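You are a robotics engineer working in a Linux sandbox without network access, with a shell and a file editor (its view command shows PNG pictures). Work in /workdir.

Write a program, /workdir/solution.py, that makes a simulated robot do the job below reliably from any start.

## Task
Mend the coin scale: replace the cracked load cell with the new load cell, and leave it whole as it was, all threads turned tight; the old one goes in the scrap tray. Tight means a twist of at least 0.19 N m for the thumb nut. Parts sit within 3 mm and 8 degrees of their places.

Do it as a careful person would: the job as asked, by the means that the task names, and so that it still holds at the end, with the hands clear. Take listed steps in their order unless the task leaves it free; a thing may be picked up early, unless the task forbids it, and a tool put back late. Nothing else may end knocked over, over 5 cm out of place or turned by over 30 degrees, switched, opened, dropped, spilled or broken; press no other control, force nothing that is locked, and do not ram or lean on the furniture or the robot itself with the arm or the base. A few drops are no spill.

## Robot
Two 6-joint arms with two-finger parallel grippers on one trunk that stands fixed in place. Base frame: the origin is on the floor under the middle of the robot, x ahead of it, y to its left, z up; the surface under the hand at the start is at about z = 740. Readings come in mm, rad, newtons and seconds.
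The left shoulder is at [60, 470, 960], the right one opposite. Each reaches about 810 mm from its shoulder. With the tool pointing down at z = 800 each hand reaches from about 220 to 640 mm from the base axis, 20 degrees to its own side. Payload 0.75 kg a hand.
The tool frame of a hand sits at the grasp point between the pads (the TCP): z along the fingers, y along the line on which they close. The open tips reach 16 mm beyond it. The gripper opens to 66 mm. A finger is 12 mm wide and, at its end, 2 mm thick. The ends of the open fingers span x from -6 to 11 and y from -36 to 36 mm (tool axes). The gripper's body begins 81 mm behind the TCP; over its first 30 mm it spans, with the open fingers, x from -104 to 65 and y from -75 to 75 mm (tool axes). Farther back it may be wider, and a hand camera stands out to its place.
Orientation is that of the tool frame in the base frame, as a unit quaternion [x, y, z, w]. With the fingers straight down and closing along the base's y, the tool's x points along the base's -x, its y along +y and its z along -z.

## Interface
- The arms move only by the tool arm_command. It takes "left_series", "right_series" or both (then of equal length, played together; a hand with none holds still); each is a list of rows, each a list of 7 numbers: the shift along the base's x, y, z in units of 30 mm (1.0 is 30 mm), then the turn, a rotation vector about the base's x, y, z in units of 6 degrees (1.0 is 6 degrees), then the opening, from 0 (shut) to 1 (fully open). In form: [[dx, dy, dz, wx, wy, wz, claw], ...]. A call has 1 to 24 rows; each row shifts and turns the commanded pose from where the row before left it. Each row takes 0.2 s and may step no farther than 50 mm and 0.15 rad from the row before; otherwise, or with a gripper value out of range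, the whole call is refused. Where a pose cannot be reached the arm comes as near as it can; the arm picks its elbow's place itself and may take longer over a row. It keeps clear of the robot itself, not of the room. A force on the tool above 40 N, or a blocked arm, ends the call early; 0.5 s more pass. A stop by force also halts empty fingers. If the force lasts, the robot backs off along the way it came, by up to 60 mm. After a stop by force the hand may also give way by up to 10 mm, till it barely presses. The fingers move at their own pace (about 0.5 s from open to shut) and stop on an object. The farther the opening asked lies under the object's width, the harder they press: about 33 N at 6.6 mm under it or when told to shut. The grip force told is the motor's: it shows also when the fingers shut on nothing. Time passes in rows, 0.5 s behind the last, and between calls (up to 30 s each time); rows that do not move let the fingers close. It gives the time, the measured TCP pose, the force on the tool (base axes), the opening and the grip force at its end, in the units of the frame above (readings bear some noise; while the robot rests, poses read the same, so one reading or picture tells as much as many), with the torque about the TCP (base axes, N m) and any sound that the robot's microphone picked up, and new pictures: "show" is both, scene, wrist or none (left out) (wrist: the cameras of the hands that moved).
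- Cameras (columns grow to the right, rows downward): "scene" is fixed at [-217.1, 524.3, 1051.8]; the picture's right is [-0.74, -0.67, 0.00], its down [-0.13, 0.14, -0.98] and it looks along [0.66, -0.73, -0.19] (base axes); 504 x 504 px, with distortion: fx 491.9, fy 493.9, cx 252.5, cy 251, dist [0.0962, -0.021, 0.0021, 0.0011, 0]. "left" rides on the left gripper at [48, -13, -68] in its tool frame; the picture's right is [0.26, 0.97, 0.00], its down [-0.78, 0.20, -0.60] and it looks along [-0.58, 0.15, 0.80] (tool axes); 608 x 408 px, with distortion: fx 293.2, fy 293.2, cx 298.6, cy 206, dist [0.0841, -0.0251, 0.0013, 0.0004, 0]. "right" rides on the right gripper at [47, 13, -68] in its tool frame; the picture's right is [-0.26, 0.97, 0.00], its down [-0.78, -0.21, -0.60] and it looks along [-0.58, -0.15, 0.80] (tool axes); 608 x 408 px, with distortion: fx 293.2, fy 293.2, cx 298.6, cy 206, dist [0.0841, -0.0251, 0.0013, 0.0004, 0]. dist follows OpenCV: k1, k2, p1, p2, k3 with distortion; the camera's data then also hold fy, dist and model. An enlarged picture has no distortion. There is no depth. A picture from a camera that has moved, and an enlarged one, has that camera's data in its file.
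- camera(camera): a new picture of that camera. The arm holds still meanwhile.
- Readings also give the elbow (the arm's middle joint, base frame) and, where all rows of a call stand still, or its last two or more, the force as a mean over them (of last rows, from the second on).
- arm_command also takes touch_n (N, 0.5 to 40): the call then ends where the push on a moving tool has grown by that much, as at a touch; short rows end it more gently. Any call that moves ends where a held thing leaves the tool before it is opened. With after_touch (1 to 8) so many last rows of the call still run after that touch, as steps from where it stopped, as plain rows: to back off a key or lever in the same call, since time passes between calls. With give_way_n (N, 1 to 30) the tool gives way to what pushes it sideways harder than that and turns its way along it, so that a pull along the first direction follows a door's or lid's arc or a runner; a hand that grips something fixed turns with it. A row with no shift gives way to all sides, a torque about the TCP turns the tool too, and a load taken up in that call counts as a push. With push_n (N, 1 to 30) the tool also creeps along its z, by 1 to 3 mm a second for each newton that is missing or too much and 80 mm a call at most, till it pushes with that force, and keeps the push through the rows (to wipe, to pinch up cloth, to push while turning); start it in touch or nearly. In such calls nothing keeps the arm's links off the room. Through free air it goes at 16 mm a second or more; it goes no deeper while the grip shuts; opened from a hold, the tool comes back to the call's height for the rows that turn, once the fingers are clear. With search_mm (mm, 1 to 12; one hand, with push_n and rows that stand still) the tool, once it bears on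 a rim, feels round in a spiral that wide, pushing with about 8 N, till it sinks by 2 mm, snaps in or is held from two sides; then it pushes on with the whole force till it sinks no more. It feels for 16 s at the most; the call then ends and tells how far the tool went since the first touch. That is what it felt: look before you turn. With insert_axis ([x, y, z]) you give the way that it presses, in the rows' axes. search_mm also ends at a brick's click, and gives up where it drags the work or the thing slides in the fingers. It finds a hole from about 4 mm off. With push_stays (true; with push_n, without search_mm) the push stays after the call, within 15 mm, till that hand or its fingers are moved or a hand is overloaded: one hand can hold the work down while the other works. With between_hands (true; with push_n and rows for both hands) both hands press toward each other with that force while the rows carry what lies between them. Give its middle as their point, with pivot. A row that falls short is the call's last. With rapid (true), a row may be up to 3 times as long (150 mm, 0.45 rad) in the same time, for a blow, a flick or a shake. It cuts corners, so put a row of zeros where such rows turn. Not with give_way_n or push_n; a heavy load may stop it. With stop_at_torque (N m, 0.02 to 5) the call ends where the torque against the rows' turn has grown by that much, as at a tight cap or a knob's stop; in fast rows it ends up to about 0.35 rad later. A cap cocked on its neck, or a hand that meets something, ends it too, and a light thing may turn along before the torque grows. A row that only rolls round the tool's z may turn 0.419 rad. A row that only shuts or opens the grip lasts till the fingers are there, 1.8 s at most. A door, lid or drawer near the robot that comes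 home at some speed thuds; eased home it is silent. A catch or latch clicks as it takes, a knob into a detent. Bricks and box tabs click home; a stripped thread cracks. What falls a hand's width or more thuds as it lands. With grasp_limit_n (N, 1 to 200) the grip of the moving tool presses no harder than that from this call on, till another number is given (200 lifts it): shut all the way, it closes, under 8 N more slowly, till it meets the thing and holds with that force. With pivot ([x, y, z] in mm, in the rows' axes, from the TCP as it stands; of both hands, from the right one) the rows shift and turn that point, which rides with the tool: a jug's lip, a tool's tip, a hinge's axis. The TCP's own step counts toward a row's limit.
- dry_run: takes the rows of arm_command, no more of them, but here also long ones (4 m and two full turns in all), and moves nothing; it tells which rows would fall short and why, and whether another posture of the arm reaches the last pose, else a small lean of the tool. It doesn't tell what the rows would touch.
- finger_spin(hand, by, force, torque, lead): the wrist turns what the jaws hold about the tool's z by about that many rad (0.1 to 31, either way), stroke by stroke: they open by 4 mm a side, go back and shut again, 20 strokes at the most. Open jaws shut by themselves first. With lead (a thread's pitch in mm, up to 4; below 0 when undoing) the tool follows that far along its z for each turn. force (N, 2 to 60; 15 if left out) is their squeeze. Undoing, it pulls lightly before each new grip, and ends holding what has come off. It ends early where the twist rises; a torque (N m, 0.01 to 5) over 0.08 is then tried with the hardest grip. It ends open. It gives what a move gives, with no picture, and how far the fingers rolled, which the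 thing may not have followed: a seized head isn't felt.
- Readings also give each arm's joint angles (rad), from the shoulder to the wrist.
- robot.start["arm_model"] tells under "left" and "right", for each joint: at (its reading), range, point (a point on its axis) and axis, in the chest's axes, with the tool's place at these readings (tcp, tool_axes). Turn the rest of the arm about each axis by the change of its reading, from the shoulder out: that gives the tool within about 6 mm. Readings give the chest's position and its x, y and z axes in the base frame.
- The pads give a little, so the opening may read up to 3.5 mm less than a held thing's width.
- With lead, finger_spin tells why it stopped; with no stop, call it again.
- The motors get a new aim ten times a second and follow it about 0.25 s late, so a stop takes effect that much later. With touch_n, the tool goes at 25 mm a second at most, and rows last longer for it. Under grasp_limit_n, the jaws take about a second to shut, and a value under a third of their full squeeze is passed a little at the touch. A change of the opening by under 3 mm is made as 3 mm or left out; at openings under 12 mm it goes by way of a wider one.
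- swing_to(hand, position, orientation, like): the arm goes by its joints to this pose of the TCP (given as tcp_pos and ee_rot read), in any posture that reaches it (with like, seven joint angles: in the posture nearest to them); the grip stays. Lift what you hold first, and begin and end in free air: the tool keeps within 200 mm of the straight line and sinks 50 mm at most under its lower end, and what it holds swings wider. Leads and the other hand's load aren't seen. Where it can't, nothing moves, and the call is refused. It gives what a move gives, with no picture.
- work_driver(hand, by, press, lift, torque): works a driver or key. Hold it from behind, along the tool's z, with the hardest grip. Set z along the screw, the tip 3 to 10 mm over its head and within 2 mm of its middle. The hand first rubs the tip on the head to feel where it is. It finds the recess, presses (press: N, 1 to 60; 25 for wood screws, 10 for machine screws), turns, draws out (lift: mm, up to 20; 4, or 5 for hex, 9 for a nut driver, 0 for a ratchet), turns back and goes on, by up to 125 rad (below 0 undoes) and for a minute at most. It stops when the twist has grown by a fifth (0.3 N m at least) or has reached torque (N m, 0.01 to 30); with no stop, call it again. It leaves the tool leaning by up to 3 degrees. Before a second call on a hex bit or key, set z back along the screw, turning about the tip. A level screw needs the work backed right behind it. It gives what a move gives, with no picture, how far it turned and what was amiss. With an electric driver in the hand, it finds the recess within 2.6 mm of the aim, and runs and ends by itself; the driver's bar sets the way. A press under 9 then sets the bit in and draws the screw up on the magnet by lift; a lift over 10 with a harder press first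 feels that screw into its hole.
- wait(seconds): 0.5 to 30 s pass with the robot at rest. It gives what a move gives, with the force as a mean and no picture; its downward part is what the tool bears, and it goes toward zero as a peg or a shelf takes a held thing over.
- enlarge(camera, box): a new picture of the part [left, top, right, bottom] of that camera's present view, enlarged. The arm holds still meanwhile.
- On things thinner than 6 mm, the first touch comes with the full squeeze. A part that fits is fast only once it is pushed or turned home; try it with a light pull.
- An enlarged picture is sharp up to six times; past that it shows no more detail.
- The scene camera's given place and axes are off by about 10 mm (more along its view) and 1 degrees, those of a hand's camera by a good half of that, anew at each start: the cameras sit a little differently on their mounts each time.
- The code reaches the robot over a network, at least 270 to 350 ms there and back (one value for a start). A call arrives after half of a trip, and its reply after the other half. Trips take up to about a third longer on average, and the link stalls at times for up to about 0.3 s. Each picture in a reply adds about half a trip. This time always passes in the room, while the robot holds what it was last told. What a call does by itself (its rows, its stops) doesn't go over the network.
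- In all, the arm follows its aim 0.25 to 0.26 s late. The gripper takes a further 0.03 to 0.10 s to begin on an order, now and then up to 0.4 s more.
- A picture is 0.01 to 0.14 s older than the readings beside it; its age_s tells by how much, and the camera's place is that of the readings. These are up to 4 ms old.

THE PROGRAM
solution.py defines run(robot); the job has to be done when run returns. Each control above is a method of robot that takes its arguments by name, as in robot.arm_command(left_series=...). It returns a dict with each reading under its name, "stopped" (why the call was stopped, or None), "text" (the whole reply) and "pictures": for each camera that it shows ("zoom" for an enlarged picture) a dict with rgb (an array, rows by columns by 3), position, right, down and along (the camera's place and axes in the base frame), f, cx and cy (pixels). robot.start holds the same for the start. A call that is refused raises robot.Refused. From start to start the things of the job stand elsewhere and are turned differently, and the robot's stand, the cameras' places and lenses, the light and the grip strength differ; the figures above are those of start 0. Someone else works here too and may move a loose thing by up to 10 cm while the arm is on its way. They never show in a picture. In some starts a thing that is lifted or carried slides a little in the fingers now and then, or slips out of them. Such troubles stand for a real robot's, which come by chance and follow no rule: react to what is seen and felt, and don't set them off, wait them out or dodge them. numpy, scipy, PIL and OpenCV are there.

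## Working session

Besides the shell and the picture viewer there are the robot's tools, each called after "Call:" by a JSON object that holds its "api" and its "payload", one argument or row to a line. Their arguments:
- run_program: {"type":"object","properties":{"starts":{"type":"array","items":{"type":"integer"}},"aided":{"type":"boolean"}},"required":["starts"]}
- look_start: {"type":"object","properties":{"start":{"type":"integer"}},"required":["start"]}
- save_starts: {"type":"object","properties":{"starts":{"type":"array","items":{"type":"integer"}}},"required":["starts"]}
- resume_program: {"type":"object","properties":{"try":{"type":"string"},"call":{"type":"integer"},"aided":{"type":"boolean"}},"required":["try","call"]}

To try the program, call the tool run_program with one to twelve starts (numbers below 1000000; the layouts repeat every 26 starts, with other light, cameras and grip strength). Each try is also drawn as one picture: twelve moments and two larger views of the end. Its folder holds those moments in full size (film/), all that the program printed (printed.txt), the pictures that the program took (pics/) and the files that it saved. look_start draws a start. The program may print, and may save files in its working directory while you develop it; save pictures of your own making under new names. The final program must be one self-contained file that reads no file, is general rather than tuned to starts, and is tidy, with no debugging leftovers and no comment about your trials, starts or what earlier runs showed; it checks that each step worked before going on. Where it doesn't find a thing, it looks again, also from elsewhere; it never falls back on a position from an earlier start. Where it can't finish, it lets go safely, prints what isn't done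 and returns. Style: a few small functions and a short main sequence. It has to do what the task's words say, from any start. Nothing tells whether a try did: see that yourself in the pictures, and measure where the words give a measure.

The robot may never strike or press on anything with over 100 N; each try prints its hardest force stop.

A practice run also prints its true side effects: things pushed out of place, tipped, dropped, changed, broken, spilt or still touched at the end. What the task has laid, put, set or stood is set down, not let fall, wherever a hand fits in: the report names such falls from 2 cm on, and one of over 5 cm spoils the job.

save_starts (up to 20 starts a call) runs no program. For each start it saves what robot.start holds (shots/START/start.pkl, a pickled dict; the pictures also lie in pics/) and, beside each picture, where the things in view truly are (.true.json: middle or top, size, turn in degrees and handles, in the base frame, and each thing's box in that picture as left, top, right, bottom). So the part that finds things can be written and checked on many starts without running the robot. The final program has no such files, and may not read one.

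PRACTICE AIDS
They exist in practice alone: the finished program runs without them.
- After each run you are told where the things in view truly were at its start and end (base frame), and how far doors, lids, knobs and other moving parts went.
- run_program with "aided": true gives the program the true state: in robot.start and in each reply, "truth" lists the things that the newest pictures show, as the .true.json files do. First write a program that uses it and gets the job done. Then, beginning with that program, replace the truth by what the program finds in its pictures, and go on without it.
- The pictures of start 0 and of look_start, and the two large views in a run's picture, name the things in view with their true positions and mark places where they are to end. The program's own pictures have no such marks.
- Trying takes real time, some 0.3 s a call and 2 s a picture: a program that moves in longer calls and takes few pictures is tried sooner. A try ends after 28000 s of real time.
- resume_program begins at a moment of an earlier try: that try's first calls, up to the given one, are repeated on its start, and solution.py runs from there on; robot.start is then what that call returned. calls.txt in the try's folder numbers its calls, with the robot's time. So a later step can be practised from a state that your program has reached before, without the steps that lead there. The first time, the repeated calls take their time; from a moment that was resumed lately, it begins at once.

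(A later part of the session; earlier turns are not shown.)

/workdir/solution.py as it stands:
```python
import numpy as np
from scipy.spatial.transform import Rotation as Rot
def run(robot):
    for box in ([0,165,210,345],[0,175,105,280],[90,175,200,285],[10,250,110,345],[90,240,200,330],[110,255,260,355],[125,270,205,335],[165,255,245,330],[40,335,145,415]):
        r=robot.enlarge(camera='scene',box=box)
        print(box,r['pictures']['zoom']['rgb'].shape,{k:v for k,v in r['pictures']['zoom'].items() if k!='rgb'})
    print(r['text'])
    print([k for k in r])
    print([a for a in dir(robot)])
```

Call:
{"api": "run_program", "payload": {
  "starts": [0],
  "aided": true
}}

```text
start 0: the program ran to its end; ended at 5 s after 9 calls; force stops 0; side effects: none; picture: runs/004_start0/film.png
truly, at the start (base frame, mm): new load cell middle [348.0, 222.0, 769.0], turned -78.0 degrees; clamp plate middle [458.0, 52.0, 803.0], turned -90.0 degrees; scoop carrier middle [458.0, -45.0, 809.0], turned -90.0 degrees; coin scoop middle [458.0, -45.0, 825.0], turned -90.0 degrees; thumb nut middle [430.0, 52.0, 814.0], turned -90.0 degrees; thumb nut middle [486.0, 52.0, 814.0], turned -90.0 degrees; cracked load cell middle [458.0, 7.0, 793.0], turned -90.0 degrees; scrap top [343.0, -270.0, 753.0], turned -90.0 degrees; scrap tray middle [343.0, -270.0, 764.0], turned -90.0 degrees; repair job board middle [413.0, -20.0, 747.0], turned -90.0 degrees; coin scale base middle [458.0, -20.0, 783.0], turned -90.0 degrees; leaflet middle [700.0, -14.0, 873.0], turned -86.0 degrees
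truly, at the end (base frame, mm): new load cell middle [348.0, 222.0, 769.0], turned -78.0 degrees; clamp plate middle [458.0, 52.0, 803.0], turned -90.0 degrees; scoop carrier middle [458.0, -45.0, 809.0], turned -90.0 degrees; coin scoop middle [458.0, -45.0, 825.0], turned -90.0 degrees; thumb nut middle [430.0, 52.0, 814.0], turned -90.0 degrees; thumb nut middle [486.0, 52.0, 814.0], turned -90.0 degrees; cracked load cell middle [458.0, 7.0, 793.0], turned -90.0 degrees; scrap top [343.0, -270.0, 753.0], turned -90.0 degrees; scrap tray middle [343.0, -270.0, 764.0], turned -90.0 degrees; repair job board middle [413.0, -20.0, 747.0], turned -90.0 degrees; coin scale base middle [458.0, -20.0, 783.0], turned -90.0 degrees; leaflet middle [700.0, -14.0, 873.0], turned -86.0 degrees
65.0, 'age_s': 0.031}
[90, 175, 200, 285] (504, 504, 3) {'position': array([-217.1,  524.3, 1051.8]), 'right': array([-0.7409, -0.6716,  0.    ]), 'down': array([-0.1268,  0.1398, -0.982 ]), 'along': array([ 0.6596, -0.7276, -0.1887]), 'f': 2266.7, 'cx': 743.6, 'cy': 348.1, 'age_s': 0.037}
[10, 250, 110, 345] (504, 504, 3) {'position': array([-217.1,  524.3, 1051.8]), 'right': array([-0.7409, -0.6716,  0.    ]), 'down': array([-0.1268,  0.1398, -0.982 ]), 'along': array([ 0.6596, -0.7276, -0.1887]), 'f': 2561.9, 'cx': 1238.3, 'cy': 14.2, 'age_s': 0.047}
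[90, 240, 200, 330] (504, 504, 3) {'position': array([-217.1,  524.3, 1051.8]), 'right': array([-0.7409, -0.6716,  0.    ]), 'down': array([-0.1268,  0.1398, -0.982 ]), 'along': array([ 0.6596, -0.7276, -0.1887]), 'f': 2279.8, 'cx': 746.2, 'cy': 95.7, 'age_s': 0.034}
[110, 255, 260, 355] (504, 504, 3) {'position': array([-217.1,  524.3, 1051.8]), 'right': array([-0.7409, -0.6716,  0.    ]), 'down': array([-0.1268,  0.1398, -0.982 ]), 'along': array([ 0.6596, -0.7276, -0.1887]), 'f': 1663.1, 'cx': 478.5, 'cy': 71.3, 'age_s': 0.024}
[125, 270, 205, 335] (504, 504, 3) {'position': array([-217.1,  524.3, 1051.8]), 'right': array([-0.7409, -0.6716,  0.    ]), 'down': array([-0.1268,  0.1398, -0.982 ]), 'along': array([ 0.6596, -0.7276, -0.1887]), 'f': 3119.8, 'cx': 803.8, 'cy': -71.6, 'age_s': 0.031}
[165, 255, 245, 330] (504, 504, 3) {'position': array([-217.1,  524.3, 1051.8]), 'right': array([-0.7409, -0.6716,  0.    ]), 'down': array([-0.1268,  0.1398, -0.982 ]), 'along': array([ 0.6596, -0.7276, -0.1887]), 'f': 3107.6, 'cx': 551.3, 'cy': -8.2, 'age_s': 0.027}
[40, 335, 145, 415] (504, 504, 3) {'position': array([-217.1,  524.3, 1051.8]), 'right': array([-0.7409, -0.6716,  0.    ]), 'down': array([-0.1268,  0.1398, -0.982 ]), 'along': array([ 0.6596, -0.7276, -0.1887]), 'f': 2415.4, 'cx': 1024.4, 'cy': -343.8, 'age_s': 0.031}
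4.91 times; it has an f, cx and cy of its own
['stopped', 'text', '4.91 times; it has an f, cx and cy of its own', 'truth', 'pictures']
['Refused', '__class__', '__delattr__', '__dict__', '__dir__', '__doc__', '__eq__', '__firstlineno__', '__format__', '__ge__', '__getattr__', '__getattribute__', '__getstate__', '__gt__', '__hash__', '__init__', '__init_subclass__', '__le__', '__lt__', '__module__', '__ne__', '__new__', '__reduce__', '__reduce_ex__', '__repr__', '__setattr__', '__sizeof__', '__static_attributes__', '__str__', '__subclasshook__', '__weakref__', '_answer', '_n', 'start']
```

```bash
cd /workdir; ls runs/004_start0 runs/004_start0/*; cat > tools/tile.py <<'E'
import sys,numpy as np,cv2,os
out=sys.argv[1]; n=int(sys.argv[2]); fs=sys.argv[3:]
ims=[]
for f in fs:
    im=cv2.imread(f); cv2.putText(im,os.path.basename(f)[:-4],(5,20),0,0.6,(0,255,255),2); ims.append(im)
H=max(i.shape[0] for i in ims); W=max(i.shape[1] for i in ims)
ims=[cv2.copyMakeBorder(i,0,H-i.shape[0],0,W-i.shape[1],0) for i in ims]
while len(ims)%n: ims.append(ims[0]*0)
cv2.imwrite(out,np.vstack([np.hstack(ims[i:i+n]) for i in range(0,len(ims),n)]))
E
python3 tools/tile.py tmp/a.png 3 runs/004_start0/pics/*zoom*.png
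```

```text
runs/004_start0/calls.txt
runs/004_start0/film.png
runs/004_start0/printed.txt
runs/004_start0/solution.py

runs/004_start0:
calls.txt
film
film.png
pics
printed.txt
solution.py

runs/004_start0/film:
00_0s.png
01_0s.png
02_0s.png
03_0s.png
04_0s.png
05_0s.png
06_5s.png
07_5s.png
08_5s.png
09_5s.png
10_5s.png
11_5s.png

runs/004_start0/pics:
000_left.json
000_left.png
000_right.json
000_right.png
000_scene.json
000_scene.png
001_zoom.json
001_zoom.png
002_zoom.json
002_zoom.png
003_zoom.json
003_zoom.png
004_zoom.json
004_zoom.png
005_zoom.json
005_zoom.png
006_zoom.json
006_zoom.png
007_zoom.json
007_zoom.png
008_zoom.json
008_zoom.png
009_zoom.json
009_zoom.png
```

View /workdir/tmp/a.png

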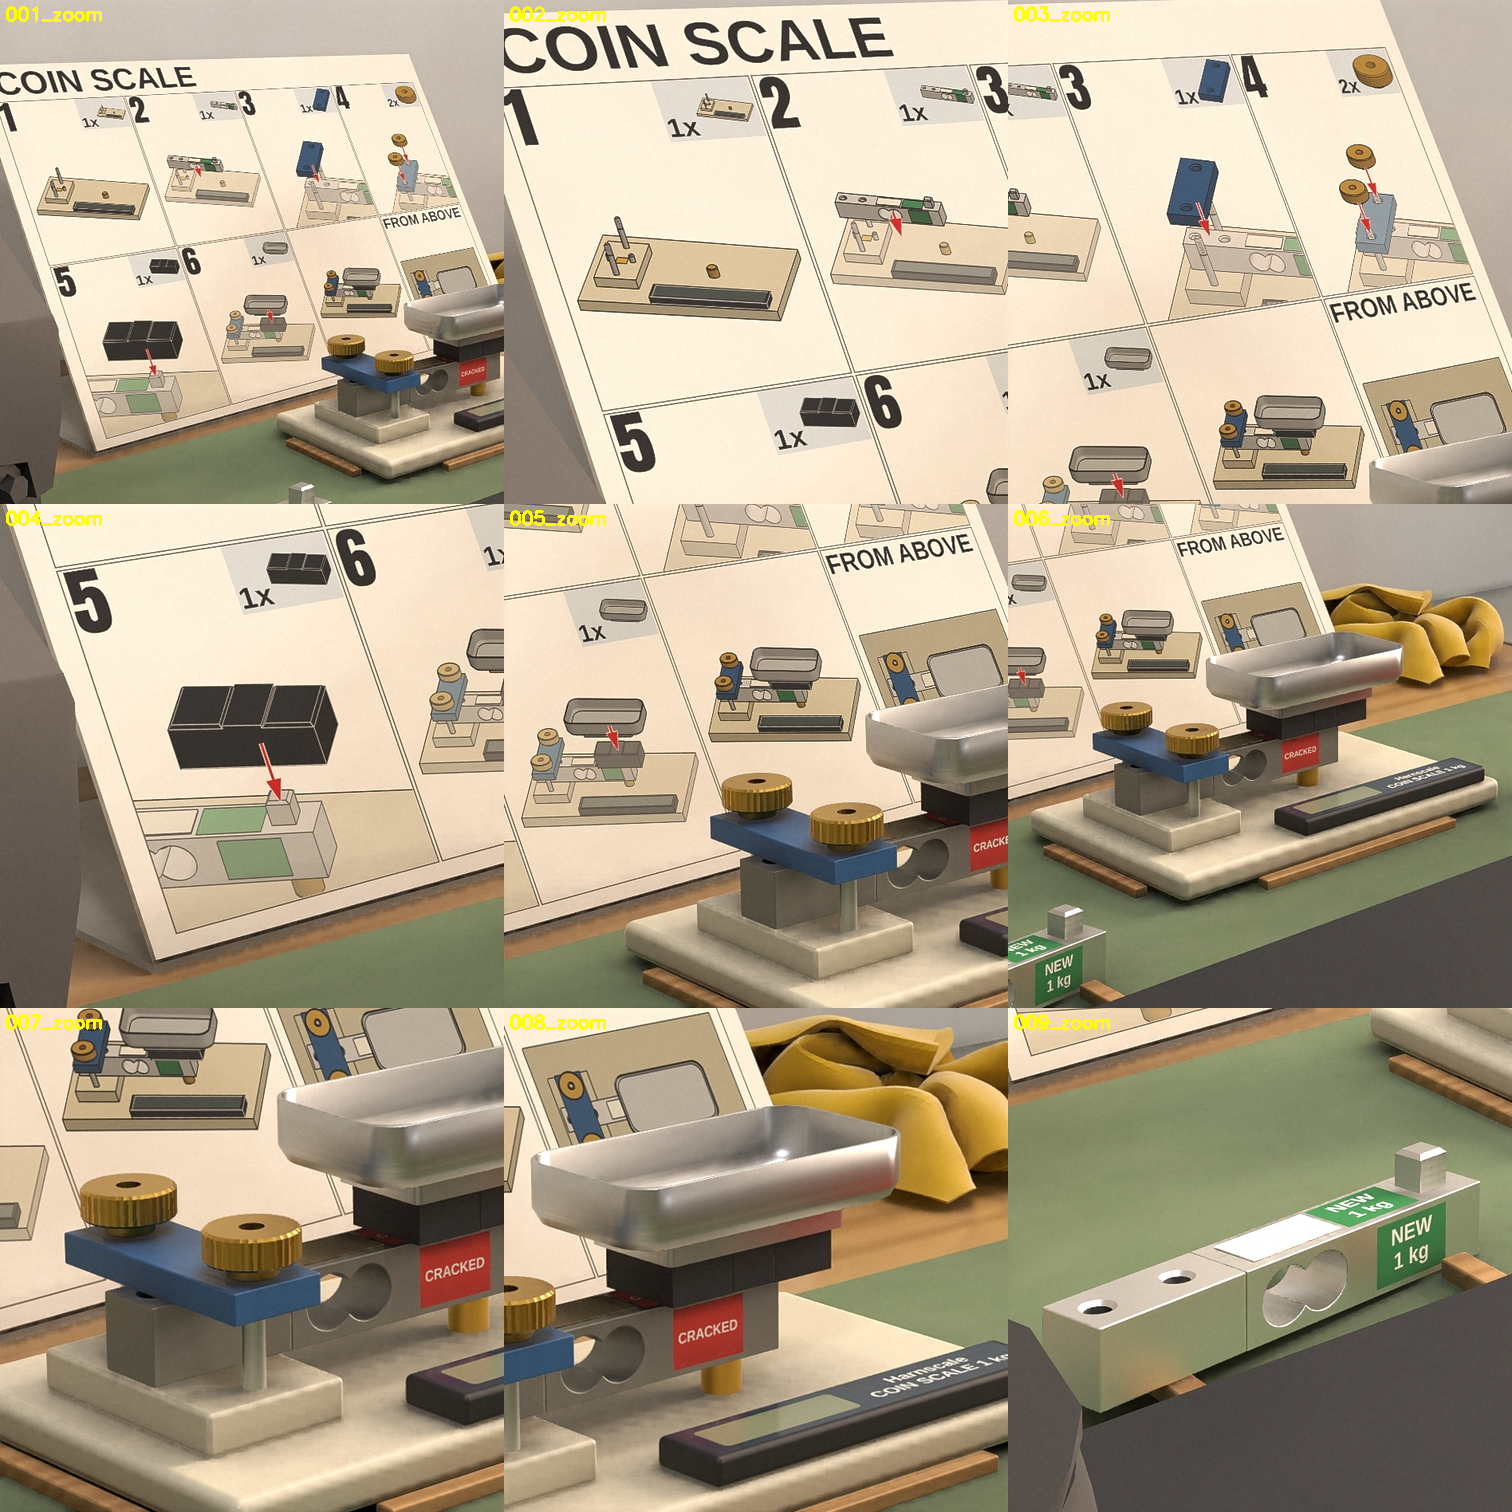

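```bash
cd /workdir; cat > tmp/t.py <<'E'
import json,pickle,numpy as np
np.set_printoptions(suppress=True,precision=1,linewidth=200)
for s in range(26):
    d=pickle.load(open(f'shots/{s}/start.pkl','rb'))
    th={}
    for c in ['scene','left','right']:
        for t in json.load(open(f'shots/{s}/pics/000_{c}.true.json'))['things']: th[t['name']]=t
    b=np.array(th['coin scale base']['centre'][:2])
    m=d['arm_model']
    L=np.array(m['left']['point'][1][:2]);R=np.array(m['right']['point'][1][:2])
    f=lambda o:(int(np.linalg.norm(b+o-L)),int(np.linalg.norm(b+o-R)))
    p=d['pictures']
    print(s,L,d['chest position'],b,'near',f([-28,72]),'far',f([28,72]),'plate',f([0,72]),'cell',f([0,27]),'car',f([0,-25]),p['left']['f'],p['left']['rgb'].shape,p['right']['f'],p['scene']['f'],p['scene']['rgb'].shape, d['left_tcp_pos'],d['right_tcp_pos'])
E
python3 tmp/t.py; cat runs/004_start0/calls.txt
```

```text
0 [ 60. 470.] [-0.2, -0.0, 960.1] [458. -20.] near (558, 639) far (596, 673) plate (577, 656) cell (610, 621) car (650, 582) 293.2 (408, 608, 3) 293.2 491.9 (504, 504, 3) [259.6, 129.0, 1085.9] [321.7, -146.2, 1039.6]
1 [ 60. 470.] [0.1, -0.0, 960.1] [508.  80.] near (526, 750) far (572, 783) plate (549, 766) cell (576, 730) car (610, 690) 293.2 (408, 608, 3) 293.2 441.2 (504, 504, 3) [407.6, 243.5, 988.2] [340.4, -90.7, 994.0]
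2 [ 60. 470.] [0.2, 0.0, 960.0] [ 508. -120.] near (666, 595) far (703, 636) plate (684, 615) cell (719, 585) car (760, 553) 293.2 (408, 608, 3) 293.2 431.9 (504, 504, 3) [349.1, 49.8, 961.7] [396.7, -300.8, 1013.9]
3 [ 60. 470.] [0.1, -0.0, 960.1] [458.  30.] near (521, 681) far (562, 713) plate (542, 696) cell (573, 660) car (612, 619) 293.2 (408, 608, 3) 293.2 660.1 (504, 504, 3) [263.8, 120.3, 1073.1] [281.5, -61.7, 1048.0]
4 [ 60. 470.] [0.0, 0.1, 960.0] [ 508. -120.] near (666, 595) far (703, 636) plate (684, 615) cell (719, 585) car (760, 553) 293.2 (408, 608, 3) 293.2 660.1 (504, 504, 3) [280.0, 73.6, 1083.0] [388.4, -306.4, 1051.9]
5 [ 60. 470.] [0.1, -0.0, 959.9] [458. -20.] near (558, 639) far (596, 673) plate (577, 656) cell (610, 621) car (650, 582) 293.2 (408, 608, 3) 293.2 660.1 (504, 504, 3) [274.7, 93.4, 1065.9] [259.9, -126.5, 1077.6]
6 [ 60. 470.] [-0.0, 0.2, 960.1] [458. -70.] near (596, 599) far (632, 635) plate (614, 617) cell (649, 583) car (691, 546) 293.2 (408, 608, 3) 293.2 446.6 (504, 504, 3) [331.1, 123.9, 988.1] [358.7, -213.8, 1037.9]
7 [ 60. 470.] [0.0, -0.0, 959.9] [458. -20.] near (558, 639) far (596, 673) plate (577, 656) cell (610, 621) car (650, 582) 293.2 (408, 608, 3) 293.2 660.1 (504, 504, 3) [338.2, 102.6, 1040.9] [310.7, -167.8, 1041.8]
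8 [ 60. 470.] [0.0, 0.0, 960.2] [458. -70.] near (596, 599) far (632, 635) plate (614, 617) cell (649, 583) car (691, 546) 293.2 (408, 608, 3) 293.2 444.0 (504, 504, 3) [340.2, 92.7, 993.2] [357.2, -217.0, 1048.7]
9 [ 60. 470.] [-0.0, 0.0, 959.8] [458. -20.] near (558, 639) far (596, 673) plate (577, 656) cell (610, 621) car (650, 582) 293.2 (408, 608, 3) 293.2 572.1 (504, 504, 3) [269.5, 107.2, 1061.2] [329.7, -128.5, 1035.8]
10 [ 60. 470.] [-0.0, -0.1, 959.8] [458. -70.] near (596, 599) far (632, 635) plate (614, 617) cell (649, 583) car (691, 546) 293.2 (408, 608, 3) 293.2 463.6 (504, 504, 3) [346.0, 72.7, 1026.9] [337.6, -246.4, 1054.2]
11 [ 60. 470.] [-0.1, 0.1, 960.0] [458. -20.] near (558, 639) far (596, 673) plate (577, 656) cell (610, 621) car (650, 582) 293.2 (408, 608, 3) 293.2 656.8 (504, 504, 3) [386.1, 157.5, 963.2] [327.6, -131.0, 985.5]
12 [ 60. 470.] [0.2, -0.0, 959.9] [458.  30.] near (521, 681) far (562, 713) plate (542, 696) cell (573, 660) car (612, 619) 293.2 (408, 608, 3) 293.2 541.0 (504, 504, 3) [355.4, 219.1, 996.3] [330.6, -123.8, 1051.3]
13 [ 60. 470.] [-0.0, 0.1, 960.0] [458.  80.] near (487, 723) far (531, 753) plate (509, 738) cell (538, 700) car (575, 658) 293.2 (408, 608, 3) 293.2 660.1 (504, 504, 3) [433.4, 347.9, 1034.4] [281.1, -61.0, 1030.0]
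14 [ 60. 470.] [0.1, -0.1, 959.9] [458. -20.] near (558, 639) far (596, 673) plate (577, 656) cell (610, 621) car (650, 582) 293.2 (408, 608, 3) 293.2 660.1 (504, 504, 3) [266.3, 114.3, 1073.5] [327.7, -132.7, 1046.4]
15 [ 60. 470.] [0.2, 0.1, 960.0] [458. -20.] near (558, 639) far (596, 673) plate (577, 656) cell (610, 621) car (650, 582) 293.2 (408, 608, 3) 293.2 492.1 (504, 504, 3) [321.4, 148.3, 1026.0] [332.0, -118.1, 1023.1]
16 [ 60. 470.] [0.0, -0.2, 959.9] [458. -20.] near (558, 639) far (596, 673) plate (577, 656) cell (610, 621) car (650, 582) 293.2 (408, 608, 3) 293.2 651.8 (504, 504, 3) [273.5, 94.6, 1084.3] [310.7, -168.4, 1051.6]
17 [ 60. 470.] [0.2, -0.0, 960.0] [458. -70.] near (596, 599) far (632, 635) plate (614, 617) cell (649, 583) car (691, 546) 293.2 (408, 608, 3) 293.2 649.6 (504, 504, 3) [331.9, 120.8, 1046.1] [347.2, -231.9, 1048.1]
18 [ 60. 470.] [0.0, -0.0, 960.0] [458. -20.] near (558, 639) far (596, 673) plate (577, 656) cell (610, 621) car (650, 582) 293.2 (408, 608, 3) 293.2 649.8 (504, 504, 3) [326.4, 135.5, 1045.5] [327.8, -130.9, 1047.5]
19 [ 60. 470.] [-0.1, -0.2, 960.2] [ 508. -120.] near (666, 595) far (703, 636) plate (684, 615) cell (719, 585) car (760, 553) 293.2 (408, 608, 3) 293.2 520.1 (504, 504, 3) [350.4, 32.3, 961.1] [451.7, -372.9, 996.6]
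20 [ 60. 470.] [-0.0, 0.0, 960.0] [458. -70.] near (596, 599) far (632, 635) plate (614, 617) cell (649, 583) car (691, 546) 293.2 (408, 608, 3) 293.2 488.3 (504, 504, 3) [345.0, 75.5, 1034.2] [421.0, -306.7, 1030.9]
21 [ 60. 470.] [-0.1, 0.0, 960.0] [458.  30.] near (521, 681) far (562, 713) plate (542, 696) cell (573, 660) car (612, 619) 293.2 (408, 608, 3) 293.2 430.1 (504, 504, 3) [400.3, 235.1, 1017.3] [278.8, -74.7, 1059.7]
22 [ 60. 470.] [0.1, -0.0, 959.9] [458.  80.] near (487, 723) far (531, 753) plate (509, 738) cell (538, 700) car (575, 658) 293.2 (408, 608, 3) 293.2 483.4 (504, 504, 3) [301.2, 186.9, 1085.4] [286.0, -29.4, 1043.5]
23 [ 60. 470.] [0.1, -0.0, 960.0] [458. -20.] near (558, 639) far (596, 673) plate (577, 656) cell (610, 621) car (650, 582) 293.2 (408, 608, 3) 293.2 660.1 (504, 504, 3) [333.6, 116.3, 985.1] [321.6, -147.1, 1047.9]
24 [ 60. 470.] [-0.2, 0.1, 959.9] [458. -20.] near (558, 639) far (596, 673) plate (577, 656) cell (610, 621) car (650, 582) 293.2 (408, 608, 3) 293.2 660.1 (504, 504, 3) [335.6, 109.3, 1016.8] [402.9, -207.9, 988.3]
25 [ 60. 470.] [0.2, -0.0, 959.9] [458. -20.] near (558, 639) far (596, 673) plate (577, 656) cell (610, 621) car (650, 582) 293.2 (408, 608, 3) 293.2 470.8 (504, 504, 3) [327.6, 133.3, 1052.1] [323.3, -141.8, 993.1]
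1 0.2 s enlarge
2 0.7 s enlarge
3 1.3 s enlarge
4 1.8 s enlarge
5 2.3 s enlarge
6 2.8 s enlarge
7 3.3 s enlarge
8 3.9 s enlarge
9 4.3 s enlarge
```

```bash
cd /workdir; mkdir -p exp; cat > exp/lib0.py <<'E'
import numpy as np, pickle, json, time
from scipy.spatial.transform import Rotation as Rot
np.set_printoptions(suppress=True,precision=2,linewidth=200)
R0=np.diag([-1.,1,-1])
def ori(yaw,lean=0,side=0):
    return Rot.from_euler('ZYX',[yaw,-lean,side],degrees=True).as_matrix()@R0
class Arm:
    def __init__(s,robot,name):
        s.r=robot;s.n=name;s.read(robot.start);s.cp=s.p.copy();s.cR=s.R.copy();s.claw=s.w/66
    def read(s,r):
        n=s.n;s.p=np.array(r[n+'_tcp_pos']);s.R=Rot.from_quat(r[n+'_ee_rot']).as_matrix();s.w=r[n+'_gripper_width'];s.F=np.array(r[n+'_contact_force']);s.M=np.array(r[n+'_moment']);s.q=np.array(r[n+'_joint angles']);s.last=r
    def go(s,p=None,R=None,claw=None,step=30,hold=0,**kw):
        p=s.cp if p is None else np.array(p,float);R=s.cR if R is None else R
        if claw is not None:s.claw=min(1,claw)
        d=p-s.cp;w=Rot.from_matrix(R@s.cR.T).as_rotvec()
        n=int(max(1,np.ceil(np.linalg.norm(d)/step),np.ceil(np.linalg.norm(w)/0.14)))
        rows=[list(d/n/30)+list(np.degrees(w)/n/6)+[s.claw]]*n+[[0]*6+[s.claw]]*hold
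        for i in range(0,len(rows),24):
            r=s.r.arm_command(**{s.n+'_series':[[float(x) for x in q] for q in rows[i:i+24]]},**kw)
        s.cp=p;s.cR=R;s.read(r)
        print(s.n,'t',r['clock'],'cmd',s.cp,'err',s.p-s.cp,'rot',np.degrees(Rot.from_matrix(s.R@s.cR.T).as_rotvec()),'F',s.F,'M',s.M,'w',s.w,'stop',r['stopped'])
        return r
LOG=[]
def shot(a,tag,boxes=()):
    r=a.r.camera(camera=a.n)
    e=dict(tag=tag,hand=a.n,p=a.p,R=a.R,q=a.q,w=a.w,pic=r['pictures'][a.n],truth=r.get('truth'),zooms=[a.r.enlarge(camera=a.n,box=list(b))['pictures']['zoom'] for b in boxes])
    LOG.append(e);return e
def dump():
    pickle.dump(LOG,open('log.pkl','wb'))
E
cat > exp/e1.py <<'E'
def run(robot):
    L=Arm(robot,'left');Rr=Arm(robot,'right')
    r=L.go([380,200,950],ori(-90));print(r['text'])
    r=L.go();r=L.go(hold=5)
    Z=[(154,60,454,352)]
    for p,R in [([458,152,900],ori(-90)),([458,152,860],ori(-90)),([458,152,860],ori(-90,-20)),([458,55,880],ori(-90,10)),([458,152,860],ori(0)),([458,152,860],ori(0,25)),([458,55,880],ori(0,20)),([458,100,920],ori(-45,0))]:
        L.go(p,R,hold=2);shot(L,'v',Z)
    for d in ([1,0,0],[1,0,0],[1,0,0],[-1,0,0],[-1,0,0],[-1,0,0],[-2,0,0],[-2,0,0],[0,2,0],[0,2,0],[0,-2,0],[0,-2,0],[0,0,2],[0,0,2],[0,0,2],[0,0,2],[0,0,-2],[0,0,-2],[0,0,-2],[0,0,-2]):
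        L.go(L.cp+d)
    for c in (0.75,0.5,0.33,0.0):
        L.go(claw=c,hold=3);shot(L,'claw',Z)
    print(L.last['text'])
    dump()
E
cat exp/lib0.py exp/e1.py > solution.py
```

```text
(no output)
```

Call:
{"api": "run_program", "payload": {
  "starts": [13],
  "aided": true
}}

```text
start 13: the program ran to its end; ended at 64 s after 59 calls; force stops 0; side effects: none; picture: runs/005_start13/film.png
truly, at the start (base frame, mm): new load cell middle [433.0, 312.0, 765.0], turned -21.0 degrees; clamp plate middle [458.0, 152.0, 803.0], turned -90.0 degrees; scoop carrier middle [458.0, 55.0, 809.0], turned -90.0 degrees; coin scoop middle [458.0, 55.0, 825.0], turned -90.0 degrees; thumb nut middle [430.0, 152.0, 814.0], turned -90.0 degrees; thumb nut middle [486.0, 152.0, 814.0], turned -90.0 degrees; cracked load cell middle [458.0, 107.0, 793.0], turned -90.0 degrees; scrap top [343.0, -170.0, 753.0], turned -90.0 degrees; scrap tray middle [343.0, -170.0, 764.0], turned -90.0 degrees; repair job board middle [413.0, 80.0, 747.0], turned -90.0 degrees; coin scale base middle [458.0, 80.0, 783.0], turned -90.0 degrees; leaflet middle [709.0, 136.0, 873.0], turned -97.0 degrees
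truly, at the end (base frame, mm): new load cell middle [433.0, 312.0, 765.0], turned -21.0 degrees; clamp plate middle [458.0, 152.0, 803.0], turned -90.0 degrees; scoop carrier middle [458.0, 55.0, 809.0], turned -91.0 degrees; coin scoop middle [458.0, 55.0, 825.0], turned -90.0 degrees; thumb nut middle [430.0, 152.0, 814.0], turned -90.0 degrees; thumb nut middle [486.0, 152.0, 814.0], turned -90.0 degrees; cracked load cell middle [458.0, 107.0, 793.0], turned -90.0 degrees; scrap top [343.0, -170.0, 753.0], turned -90.0 degrees; coin scale base middle [458.0, 80.0, 783.0], turned -90.0 degrees; repair job board middle [413.0, 80.0, 747.0], turned -90.0 degrees; leaflet middle [709.0, 136.0, 873.0], turned -97.0 degrees; scrap tray middle [343.0, -170.0, 764.0], turned -90.0 degrees
 None
left t 45.4 cmd [454. 100. 922.] err [  0.1   4.9 -11.9] rot [ 0.39  0.95 -0.18] F [-2.8  2.2 -2.1] M [ 0.02 -0.08 -0.06] w 65.9 stop None
left t 46.4 cmd [454. 100. 924.] err [ -0.7   5.4 -13.5] rot [ 0.48  1.16 -0.18] F [-1.5  2.7 -1.6] M [-0.03 -0.07 -0.07] w 65.9 stop None
left t 47.4 cmd [454. 100. 926.] err [ -0.6   4.9 -13.1] rot [ 0.44  1.06 -0.18] F [-2.3  1.6 -3.1] M [-0.02 -0.06 -0.03] w 65.9 stop None
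left t 48.5 cmd [454. 100. 928.] err [  0.1   4.6 -11.8] rot [ 0.33  1.1  -0.18] F [-3.   2.2 -3.1] M [-0.04 -0.07 -0.02] w 65.9 stop None
left t 49.5 cmd [454. 100. 926.] err [ 0.6  4.1 -9.5] rot [ 0.25  0.89 -0.18] F [ 1.7 -0.5  0. ] M [ 0.09  0.03 -0.03] w 65.9 stop None
left t 50.6 cmd [454. 100. 924.] err [ 1.5  3.1 -7.3] rot [-0.04  0.51 -0.18] F [ 4.2 -3.9  0.6] M [ 0.08  0.03 -0.03] w 65.9 stop None
left t 51.6 cmd [454. 100. 922.] err [ 2.   2.7 -6.1] rot [-0.19  0.45 -0.18] F [ 5.  -4.4  0.9] M [ 0.04  0.   -0.06] w 65.9 stop None
left t 52.6 cmd [454. 100. 920.] err [ 1.5  3.  -6.6] rot [-0.04  0.51 -0.18] F [ 5.3 -4.8  0.3] M [ 0.04  0.02 -0.06] w 65.9 stop None
left t 54.5 cmd [454. 100. 920.] err [ 0.7  3.4 -6.8] rot [ 0.05  0.72 -0.18] F [-1.6  1.  -0.8] M [-0.01 -0.05 -0.01] w 50.0 stop None
left t 57.3 cmd [454. 100. 920.] err [ 0.1  4.1 -6.6] rot [ 0.25  0.89 -0.18] F [-3.7  3.3 -2.1] M [-0.01 -0.07 -0.02] w 32.9 stop None
left t 59.9 cmd [454. 100. 920.] err [ 0.5  3.1 -6.6] rot [-0.05  0.77 -0.18] F [ 3.6 -3.2  1. ] M [ 0.09  0.   -0.01] w 21.8 stop None
left t 62.7 cmd [454. 100. 920.] err [-0.4  3.9 -6.4] rot [ 0.18  1.04 -0.18] F [-4.6  4.9 -0.9] M [-0.02 -0.06  0.  ] w 0.0 stop None
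clock: 62.7
left_tcp_pos: [453.6, 103.9, 913.6]
left_ee_rot: [0.384, 0.923, -0.002, -0.009]
left_contact_force: [-4.6, 4.9, -0.9]
left_mean force: [-2.82, 2.6, -0.72]
left_moment: [-0.02, -0.06, 0.0]
left_gripper_width: 0.0
left_grasp_force: 25.6
left_joint angles: [0.745, 0.719, 0.0, 0.96, 0.01, 1.478, -0.045]
left_elbow: [238.0, 305.0, 1146.0]
right_tcp_pos: [281.3, -60.9, 1029.7]
right_ee_rot: [-0.004, 1.0, -0.009, -0.004]
right_contact_force: [0.2, 0.9, 0.6]
right_mean force: [0.11, 0.02, 0.09]
right_moment: [0.0, 0.01, 0.02]
right_gripper_width: 65.9
right_grasp_force: 0.0
right_joint angles: [1.075, 0.391, 0.0, 1.131, 0.0, 1.639, 1.068]
right_elbow: [140.0, -321.0, 1215.1]
left joints allow a turn about the tool's z of: [2.967, -2.967]
chest position: [-0.0, 0.1, 960.0]
chest axes: [[1.0, 0.0, 0.0], [0.0, 1.0, 0.0], [0.0, 0.0, 1.0]]
```

```bash
cd /workdir; grep '^left t' runs/005_start13/printed.txt | head -24; ls runs/005_start13; python3 tools/tile.py tmp/a.png 3 $(ls runs/005_start13/pics/*left.png | tail -12); ls runs/005_start13/pics/*.png | wc -l
```

```text
left t 3.1 cmd [380. 200. 950.] err [-0.6  3.2  1.7] rot [-0.24  1.38  0.4 ] F [-2.3  2.1  1.1] M [0.   0.03 0.06] w 65.9 stop None
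left t 4.1 cmd [380. 200. 950.] err [-0.4  3.2  1.3] rot [-0.24  1.38  0.4 ] F [-3.   2.   0.1] M [0.01 0.08 0.06] w 65.9 stop None
left t 6.1 cmd [380. 200. 950.] err [-0.3  3.1  1.3] rot [-0.16  1.3   0.32] F [-2.3  2.3 -0.1] M [0.   0.08 0.08] w 65.9 stop None
left t 8.2 cmd [458. 152. 900.] err [-3.8  0.5 -1.1] rot [-0.08  1.54 -0.16] F [-5.9  4.6 -1.7] M [-0.08 -0.04  0.05] w 65.9 stop None
left t 10.9 cmd [458. 152. 860.] err [-0.7 -1.   3.4] rot [-0.73  0.89 -0.16] F [ 0.8 -0.5  0.7] M [0.05 0.04 0.01] w 65.9 stop None
left t 13.8 cmd [458. 152. 860.] err [-1.6  3.4 -0.7] rot [-0.46  1.6   0.28] F [-6.2  6.2 -0.4] M [-0.1   0.01 -0.07] w 65.9 stop None
left t 16.7 cmd [458.  55. 880.] err [ -3.1   2.4 -15.6] rot [ 0.67  2.01 -0.26] F [ 6.5 -6.5 -1.4] M [0.04 0.05 0.02] w 65.9 stop None
left t 21.3 cmd [458. 152. 860.] err [-10.5 -13.2  -9. ] rot [-0.34  0.34 -1.72] F [ 5.4 -9.9 -2.1] M [-0.15 -0.02 -0.01] w 65.9 stop None
left t 24.3 cmd [458. 152. 860.] err [-12.  -12.2 -10.6] rot [ 0.33  0.63 -2.04] F [ 2.5 -9.7 -1.9] M [-0.04  0.11  0.  ] w 65.9 stop None
left t 27.4 cmd [458.  55. 880.] err [-1.2  5.8 -3.7] rot [ 0.7  -0.28  0.01] F [-4.   6.  -0.5] M [-0.03 -0.09  0.02] w 65.9 stop None
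left t 31.0 cmd [458. 100. 920.] err [-2.2  1.9 -3.1] rot [-0.23  0.34 -0.18] F [-6.2  6.6 -1.7] M [-0.03 -0.08  0.09] w 65.9 stop None
left t 33.0 cmd [459. 100. 920.] err [-2.4  1.4 -2.4] rot [-0.23  0.34 -0.18] F [-6.9  5.4 -1. ] M [ 0.02 -0.06  0.06] w 65.9 stop None
left t 34.0 cmd [460. 100. 920.] err [-2.7  1.3 -2.7] rot [-0.27  0.24 -0.18] F [-7.2  5.8 -1.3] M [-0.01 -0.06  0.06] w 65.9 stop None
left t 35.1 cmd [461. 100. 920.] err [-3.3  1.4 -2.6] rot [-0.27  0.24 -0.18] F [-7.8  5.  -1.8] M [ 0.   -0.09  0.06] w 65.9 stop None
left t 36.2 cmd [460. 100. 920.] err [-1.9  1.2 -2.4] rot [-0.27  0.24 -0.18] F [-6.7  6.  -1.3] M [ 0.01 -0.07  0.01] w 65.9 stop None
left t 37.2 cmd [459. 100. 920.] err [-0.7  1.  -2.4] rot [-0.27  0.24 -0.18] F [-0.6  0.3  0.6] M [0.06 0.07 0.01] w 65.9 stop None
left t 38.2 cmd [458. 100. 920.] err [ 0.1  1.1 -3.4] rot [-0.32  0.13 -0.18] F [ 3.6 -2.6  1.3] M [0.04 0.01 0.01] w 65.9 stop None
left t 39.2 cmd [456. 100. 920.] err [ 1.4  2.  -6.5] rot [-0.04  0.51 -0.18] F [ 4.6 -3.6  0.6] M [ 0.08  0.02 -0.04] w 65.9 stop None
left t 40.3 cmd [454. 100. 920.] err [  1.6   3.5 -10.5] rot [ 0.2   0.79 -0.18] F [ 5.8 -5.2  0.1] M [ 0.05  0.02 -0.06] w 65.9 stop None
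left t 41.3 cmd [454. 102. 920.] err [  1.2   2.  -12.4] rot [ 0.39  0.95 -0.18] F [ 7.1 -6.6  0.7] M [ 0.08  0.03 -0.01] w 65.9 stop None
left t 42.4 cmd [454. 104. 920.] err [ -0.3   1.2 -14. ] rot [ 0.39  0.95 -0.18] F [ 6.  -6.9  0.6] M [ 0.03 -0.01  0.02] w 65.9 stop None
left t 43.4 cmd [454. 102. 920.] err [ -0.3   3.2 -13.9] rot [ 0.39  0.95 -0.18] F [ 3.7 -3.3 -1.6] M [ 0.02 -0.07  0.  ] w 65.9 stop None
left t 44.4 cmd [454. 100. 920.] err [ -0.2   5.2 -12. ] rot [ 0.39  0.95 -0.18] F [-2.5  2.1 -2.1] M [-0.02 -0.09 -0.04] w 65.9 stop None
left t 45.4 cmd [454. 100. 922.] err [  0.1   4.9 -11.9] rot [ 0.39  0.95 -0.18] F [-2.8  2.2 -2.1] M [ 0.02 -0.08 -0.06] w 65.9 stop None
calls.txt
film
film.png
log.pkl
pics
printed.txt
solution.py
27
```

View /workdir/tmp/a.png

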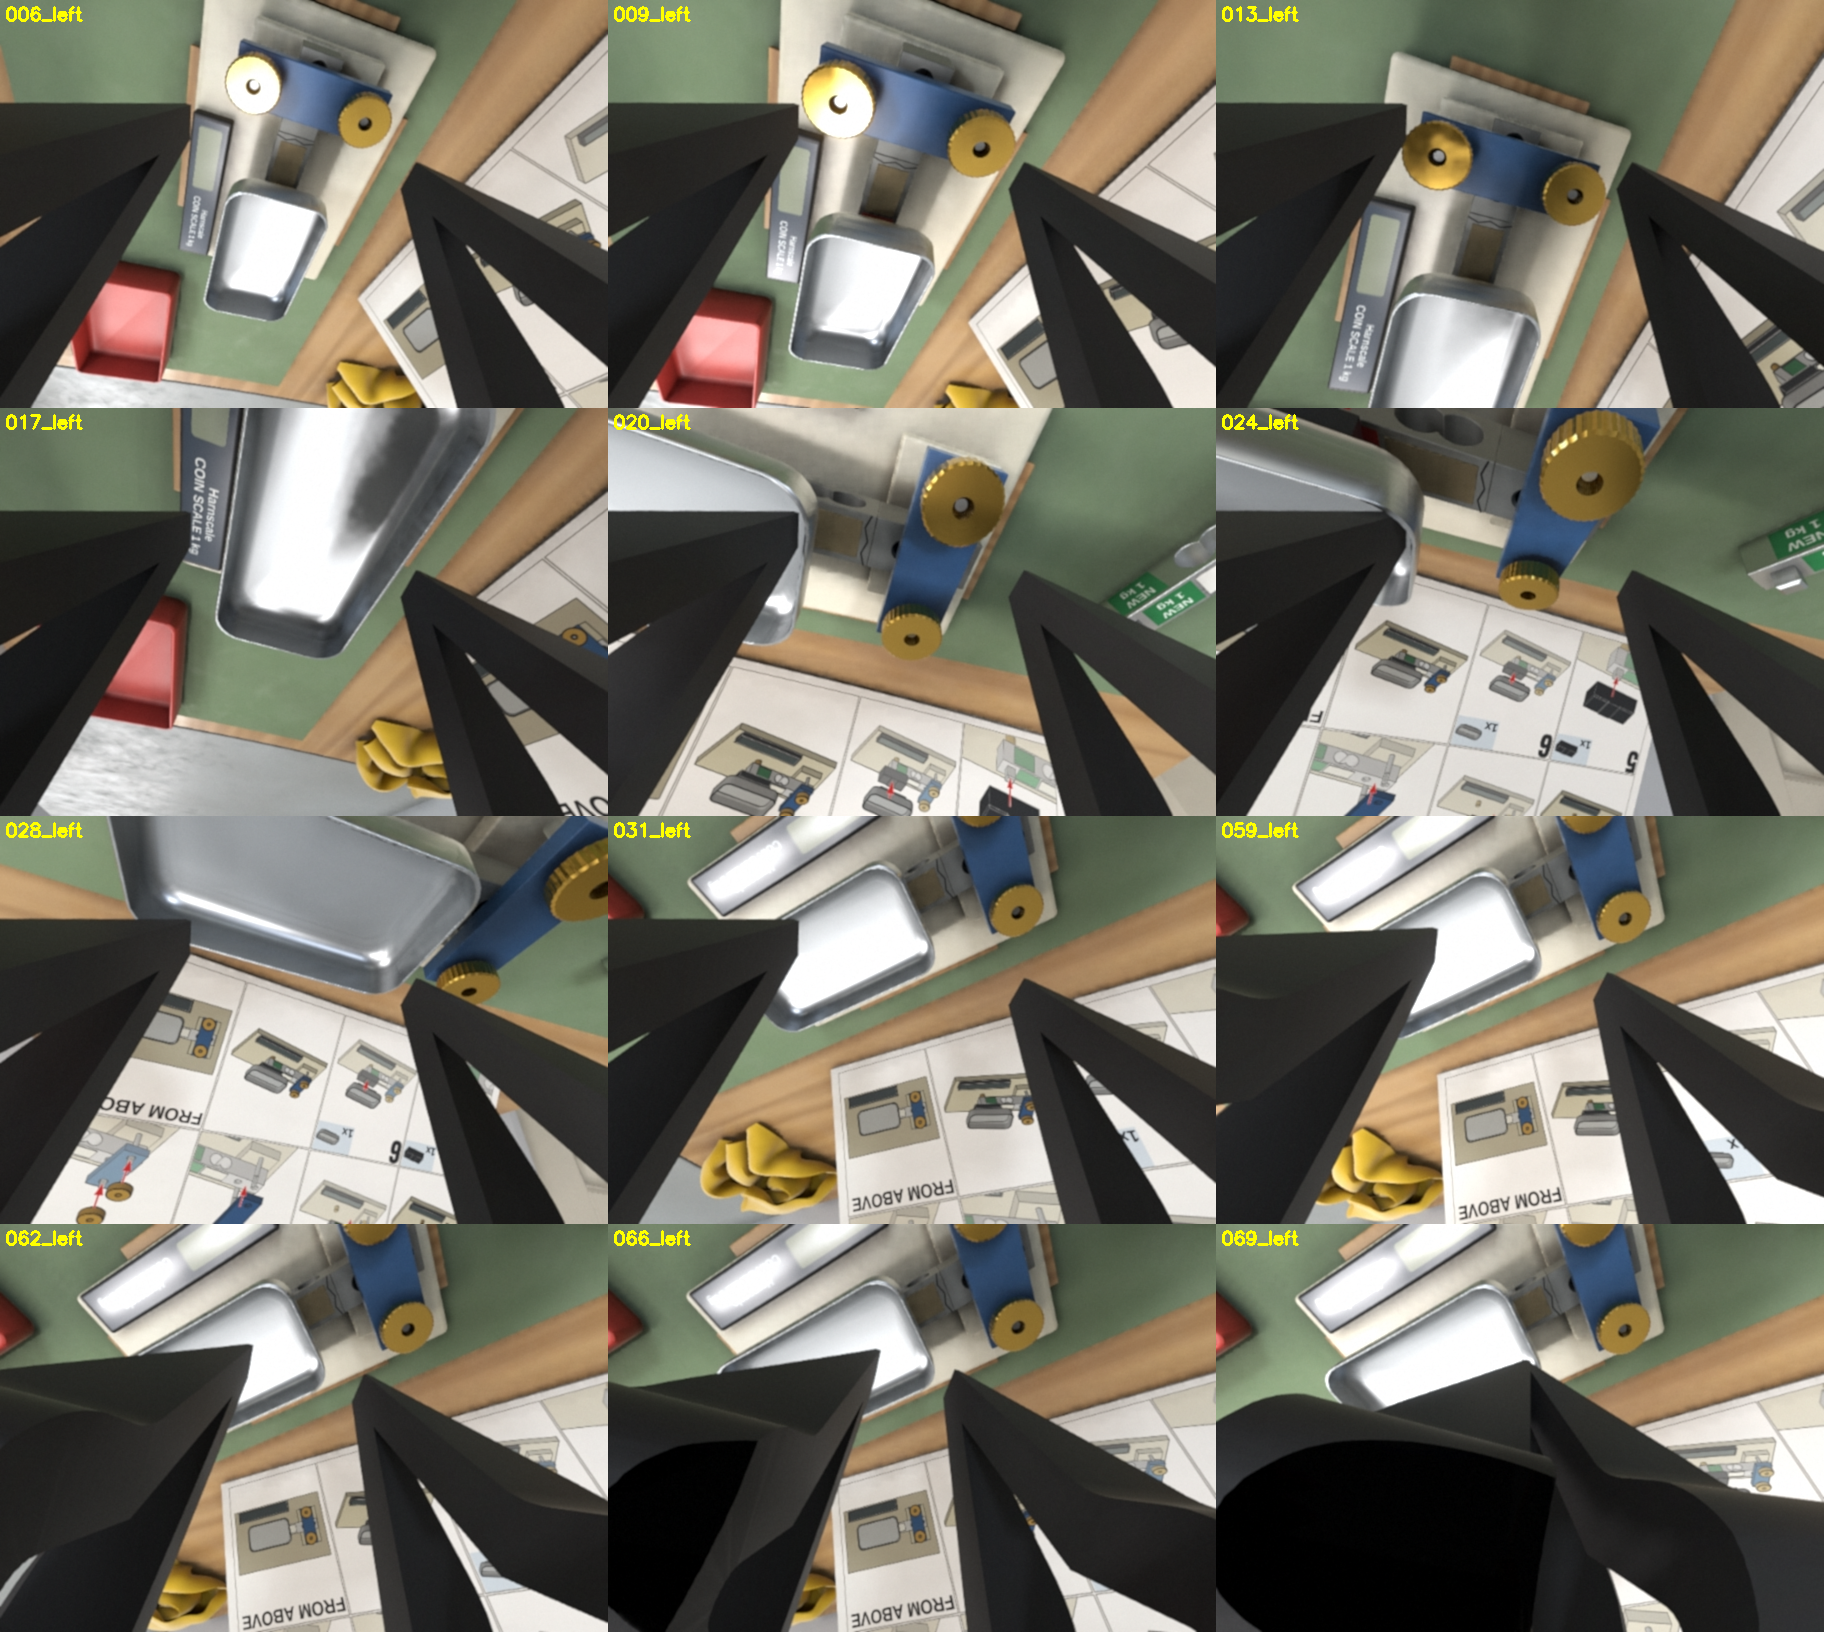

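```bash
cd /workdir; cat > exp/kin.py <<'E'
class Kin:
    J=[0,1,3,4,5,6]
    def __init__(s,m,chest):
        s.at=np.array(m['at'])[s.J];s.pt=np.array(m['point'])[s.J]+chest;a=np.array(m['axis'])[s.J];s.ax=a/np.linalg.norm(a,axis=1)[:,None]
        s.tcp=np.array(m['tcp'])+chest;s.R=Rot.from_matrix(np.array(m['tool_axes']).T).as_matrix();s.rng=np.array(m['range'])[s.J]
    def fk(s,q,jac=False):
        R=np.eye(3);t=np.zeros(3);A=[];P=[]
        for i in range(6):
            A.append(R@s.ax[i]);P.append(R@s.pt[i]+t)
            Ri=Rot.from_rotvec(s.ax[i]*(q[i]-s.at[i])).as_matrix()
            t=R@(s.pt[i]-Ri@s.pt[i])+t;R=R@Ri
        p=R@s.tcp+t
        if jac:
            A=np.array(A);return p,R@s.R,np.vstack([np.cross(A,p-np.array(P)).T,A.T])
        return p,R@s.R
    def ik(s,p,R,q):
        q=np.array(q,float)
        for i in range(60):
            p1,R1,J=s.fk(q,True)
            e=np.r_[p-p1,Rot.from_matrix(R@R1.T).as_rotvec()*200];J[3:]*=200
            if np.linalg.norm(e)<1e-3:break
            d=np.linalg.solve(J.T@J+np.eye(6)*10,J.T@e);q+=d/max(1,np.abs(d).max()/0.3)
        return q,np.linalg.norm(e)
E
cat > exp/e2.py <<'E'
def run(robot):
    L=Arm(robot,'left');K=Kin(robot.start['arm_model']['left'],np.array(robot.start['chest position']))
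    rec=[]
    def go(p,R,**kw):
        r=L.go(p,R,**kw)
        qc,e=K.ik(L.cp,L.cR,L.q[K.J]);qm,_=K.ik(L.p,L.R,L.q[K.J]);_,_,J=K.fk(qm,True);J[:3]/=1000
        tau=J.T@np.r_[L.F,L.M]
        print('   Q qc',qc*1000,'dq',(qm-qc)*1000,'rd',(L.q[K.J]-qm)*1000,'tau',tau)
        rec.append(dict(qc=qc,qm=qm,q=L.q[K.J],tau=tau,F=L.F,M=L.M,t=r['clock']))
        return qc
    q=go([400,150,930],ori(-45))
    for j,st in enumerate([0.002,0.002,0.002,0.006,0.006,0.006]):
        print('   Q joint',j)
        for d in [1]*8+[-1]*14+[1]*6:
            q[j]+=d*st;go(*K.fk(q))
    for k in range(4): go(None,None,hold=10)
    pickle.dump(rec,open('rec.pkl','wb'))
E
cat exp/lib0.py exp/kin.py exp/e2.py > solution.py
```

```text
(no output)
```

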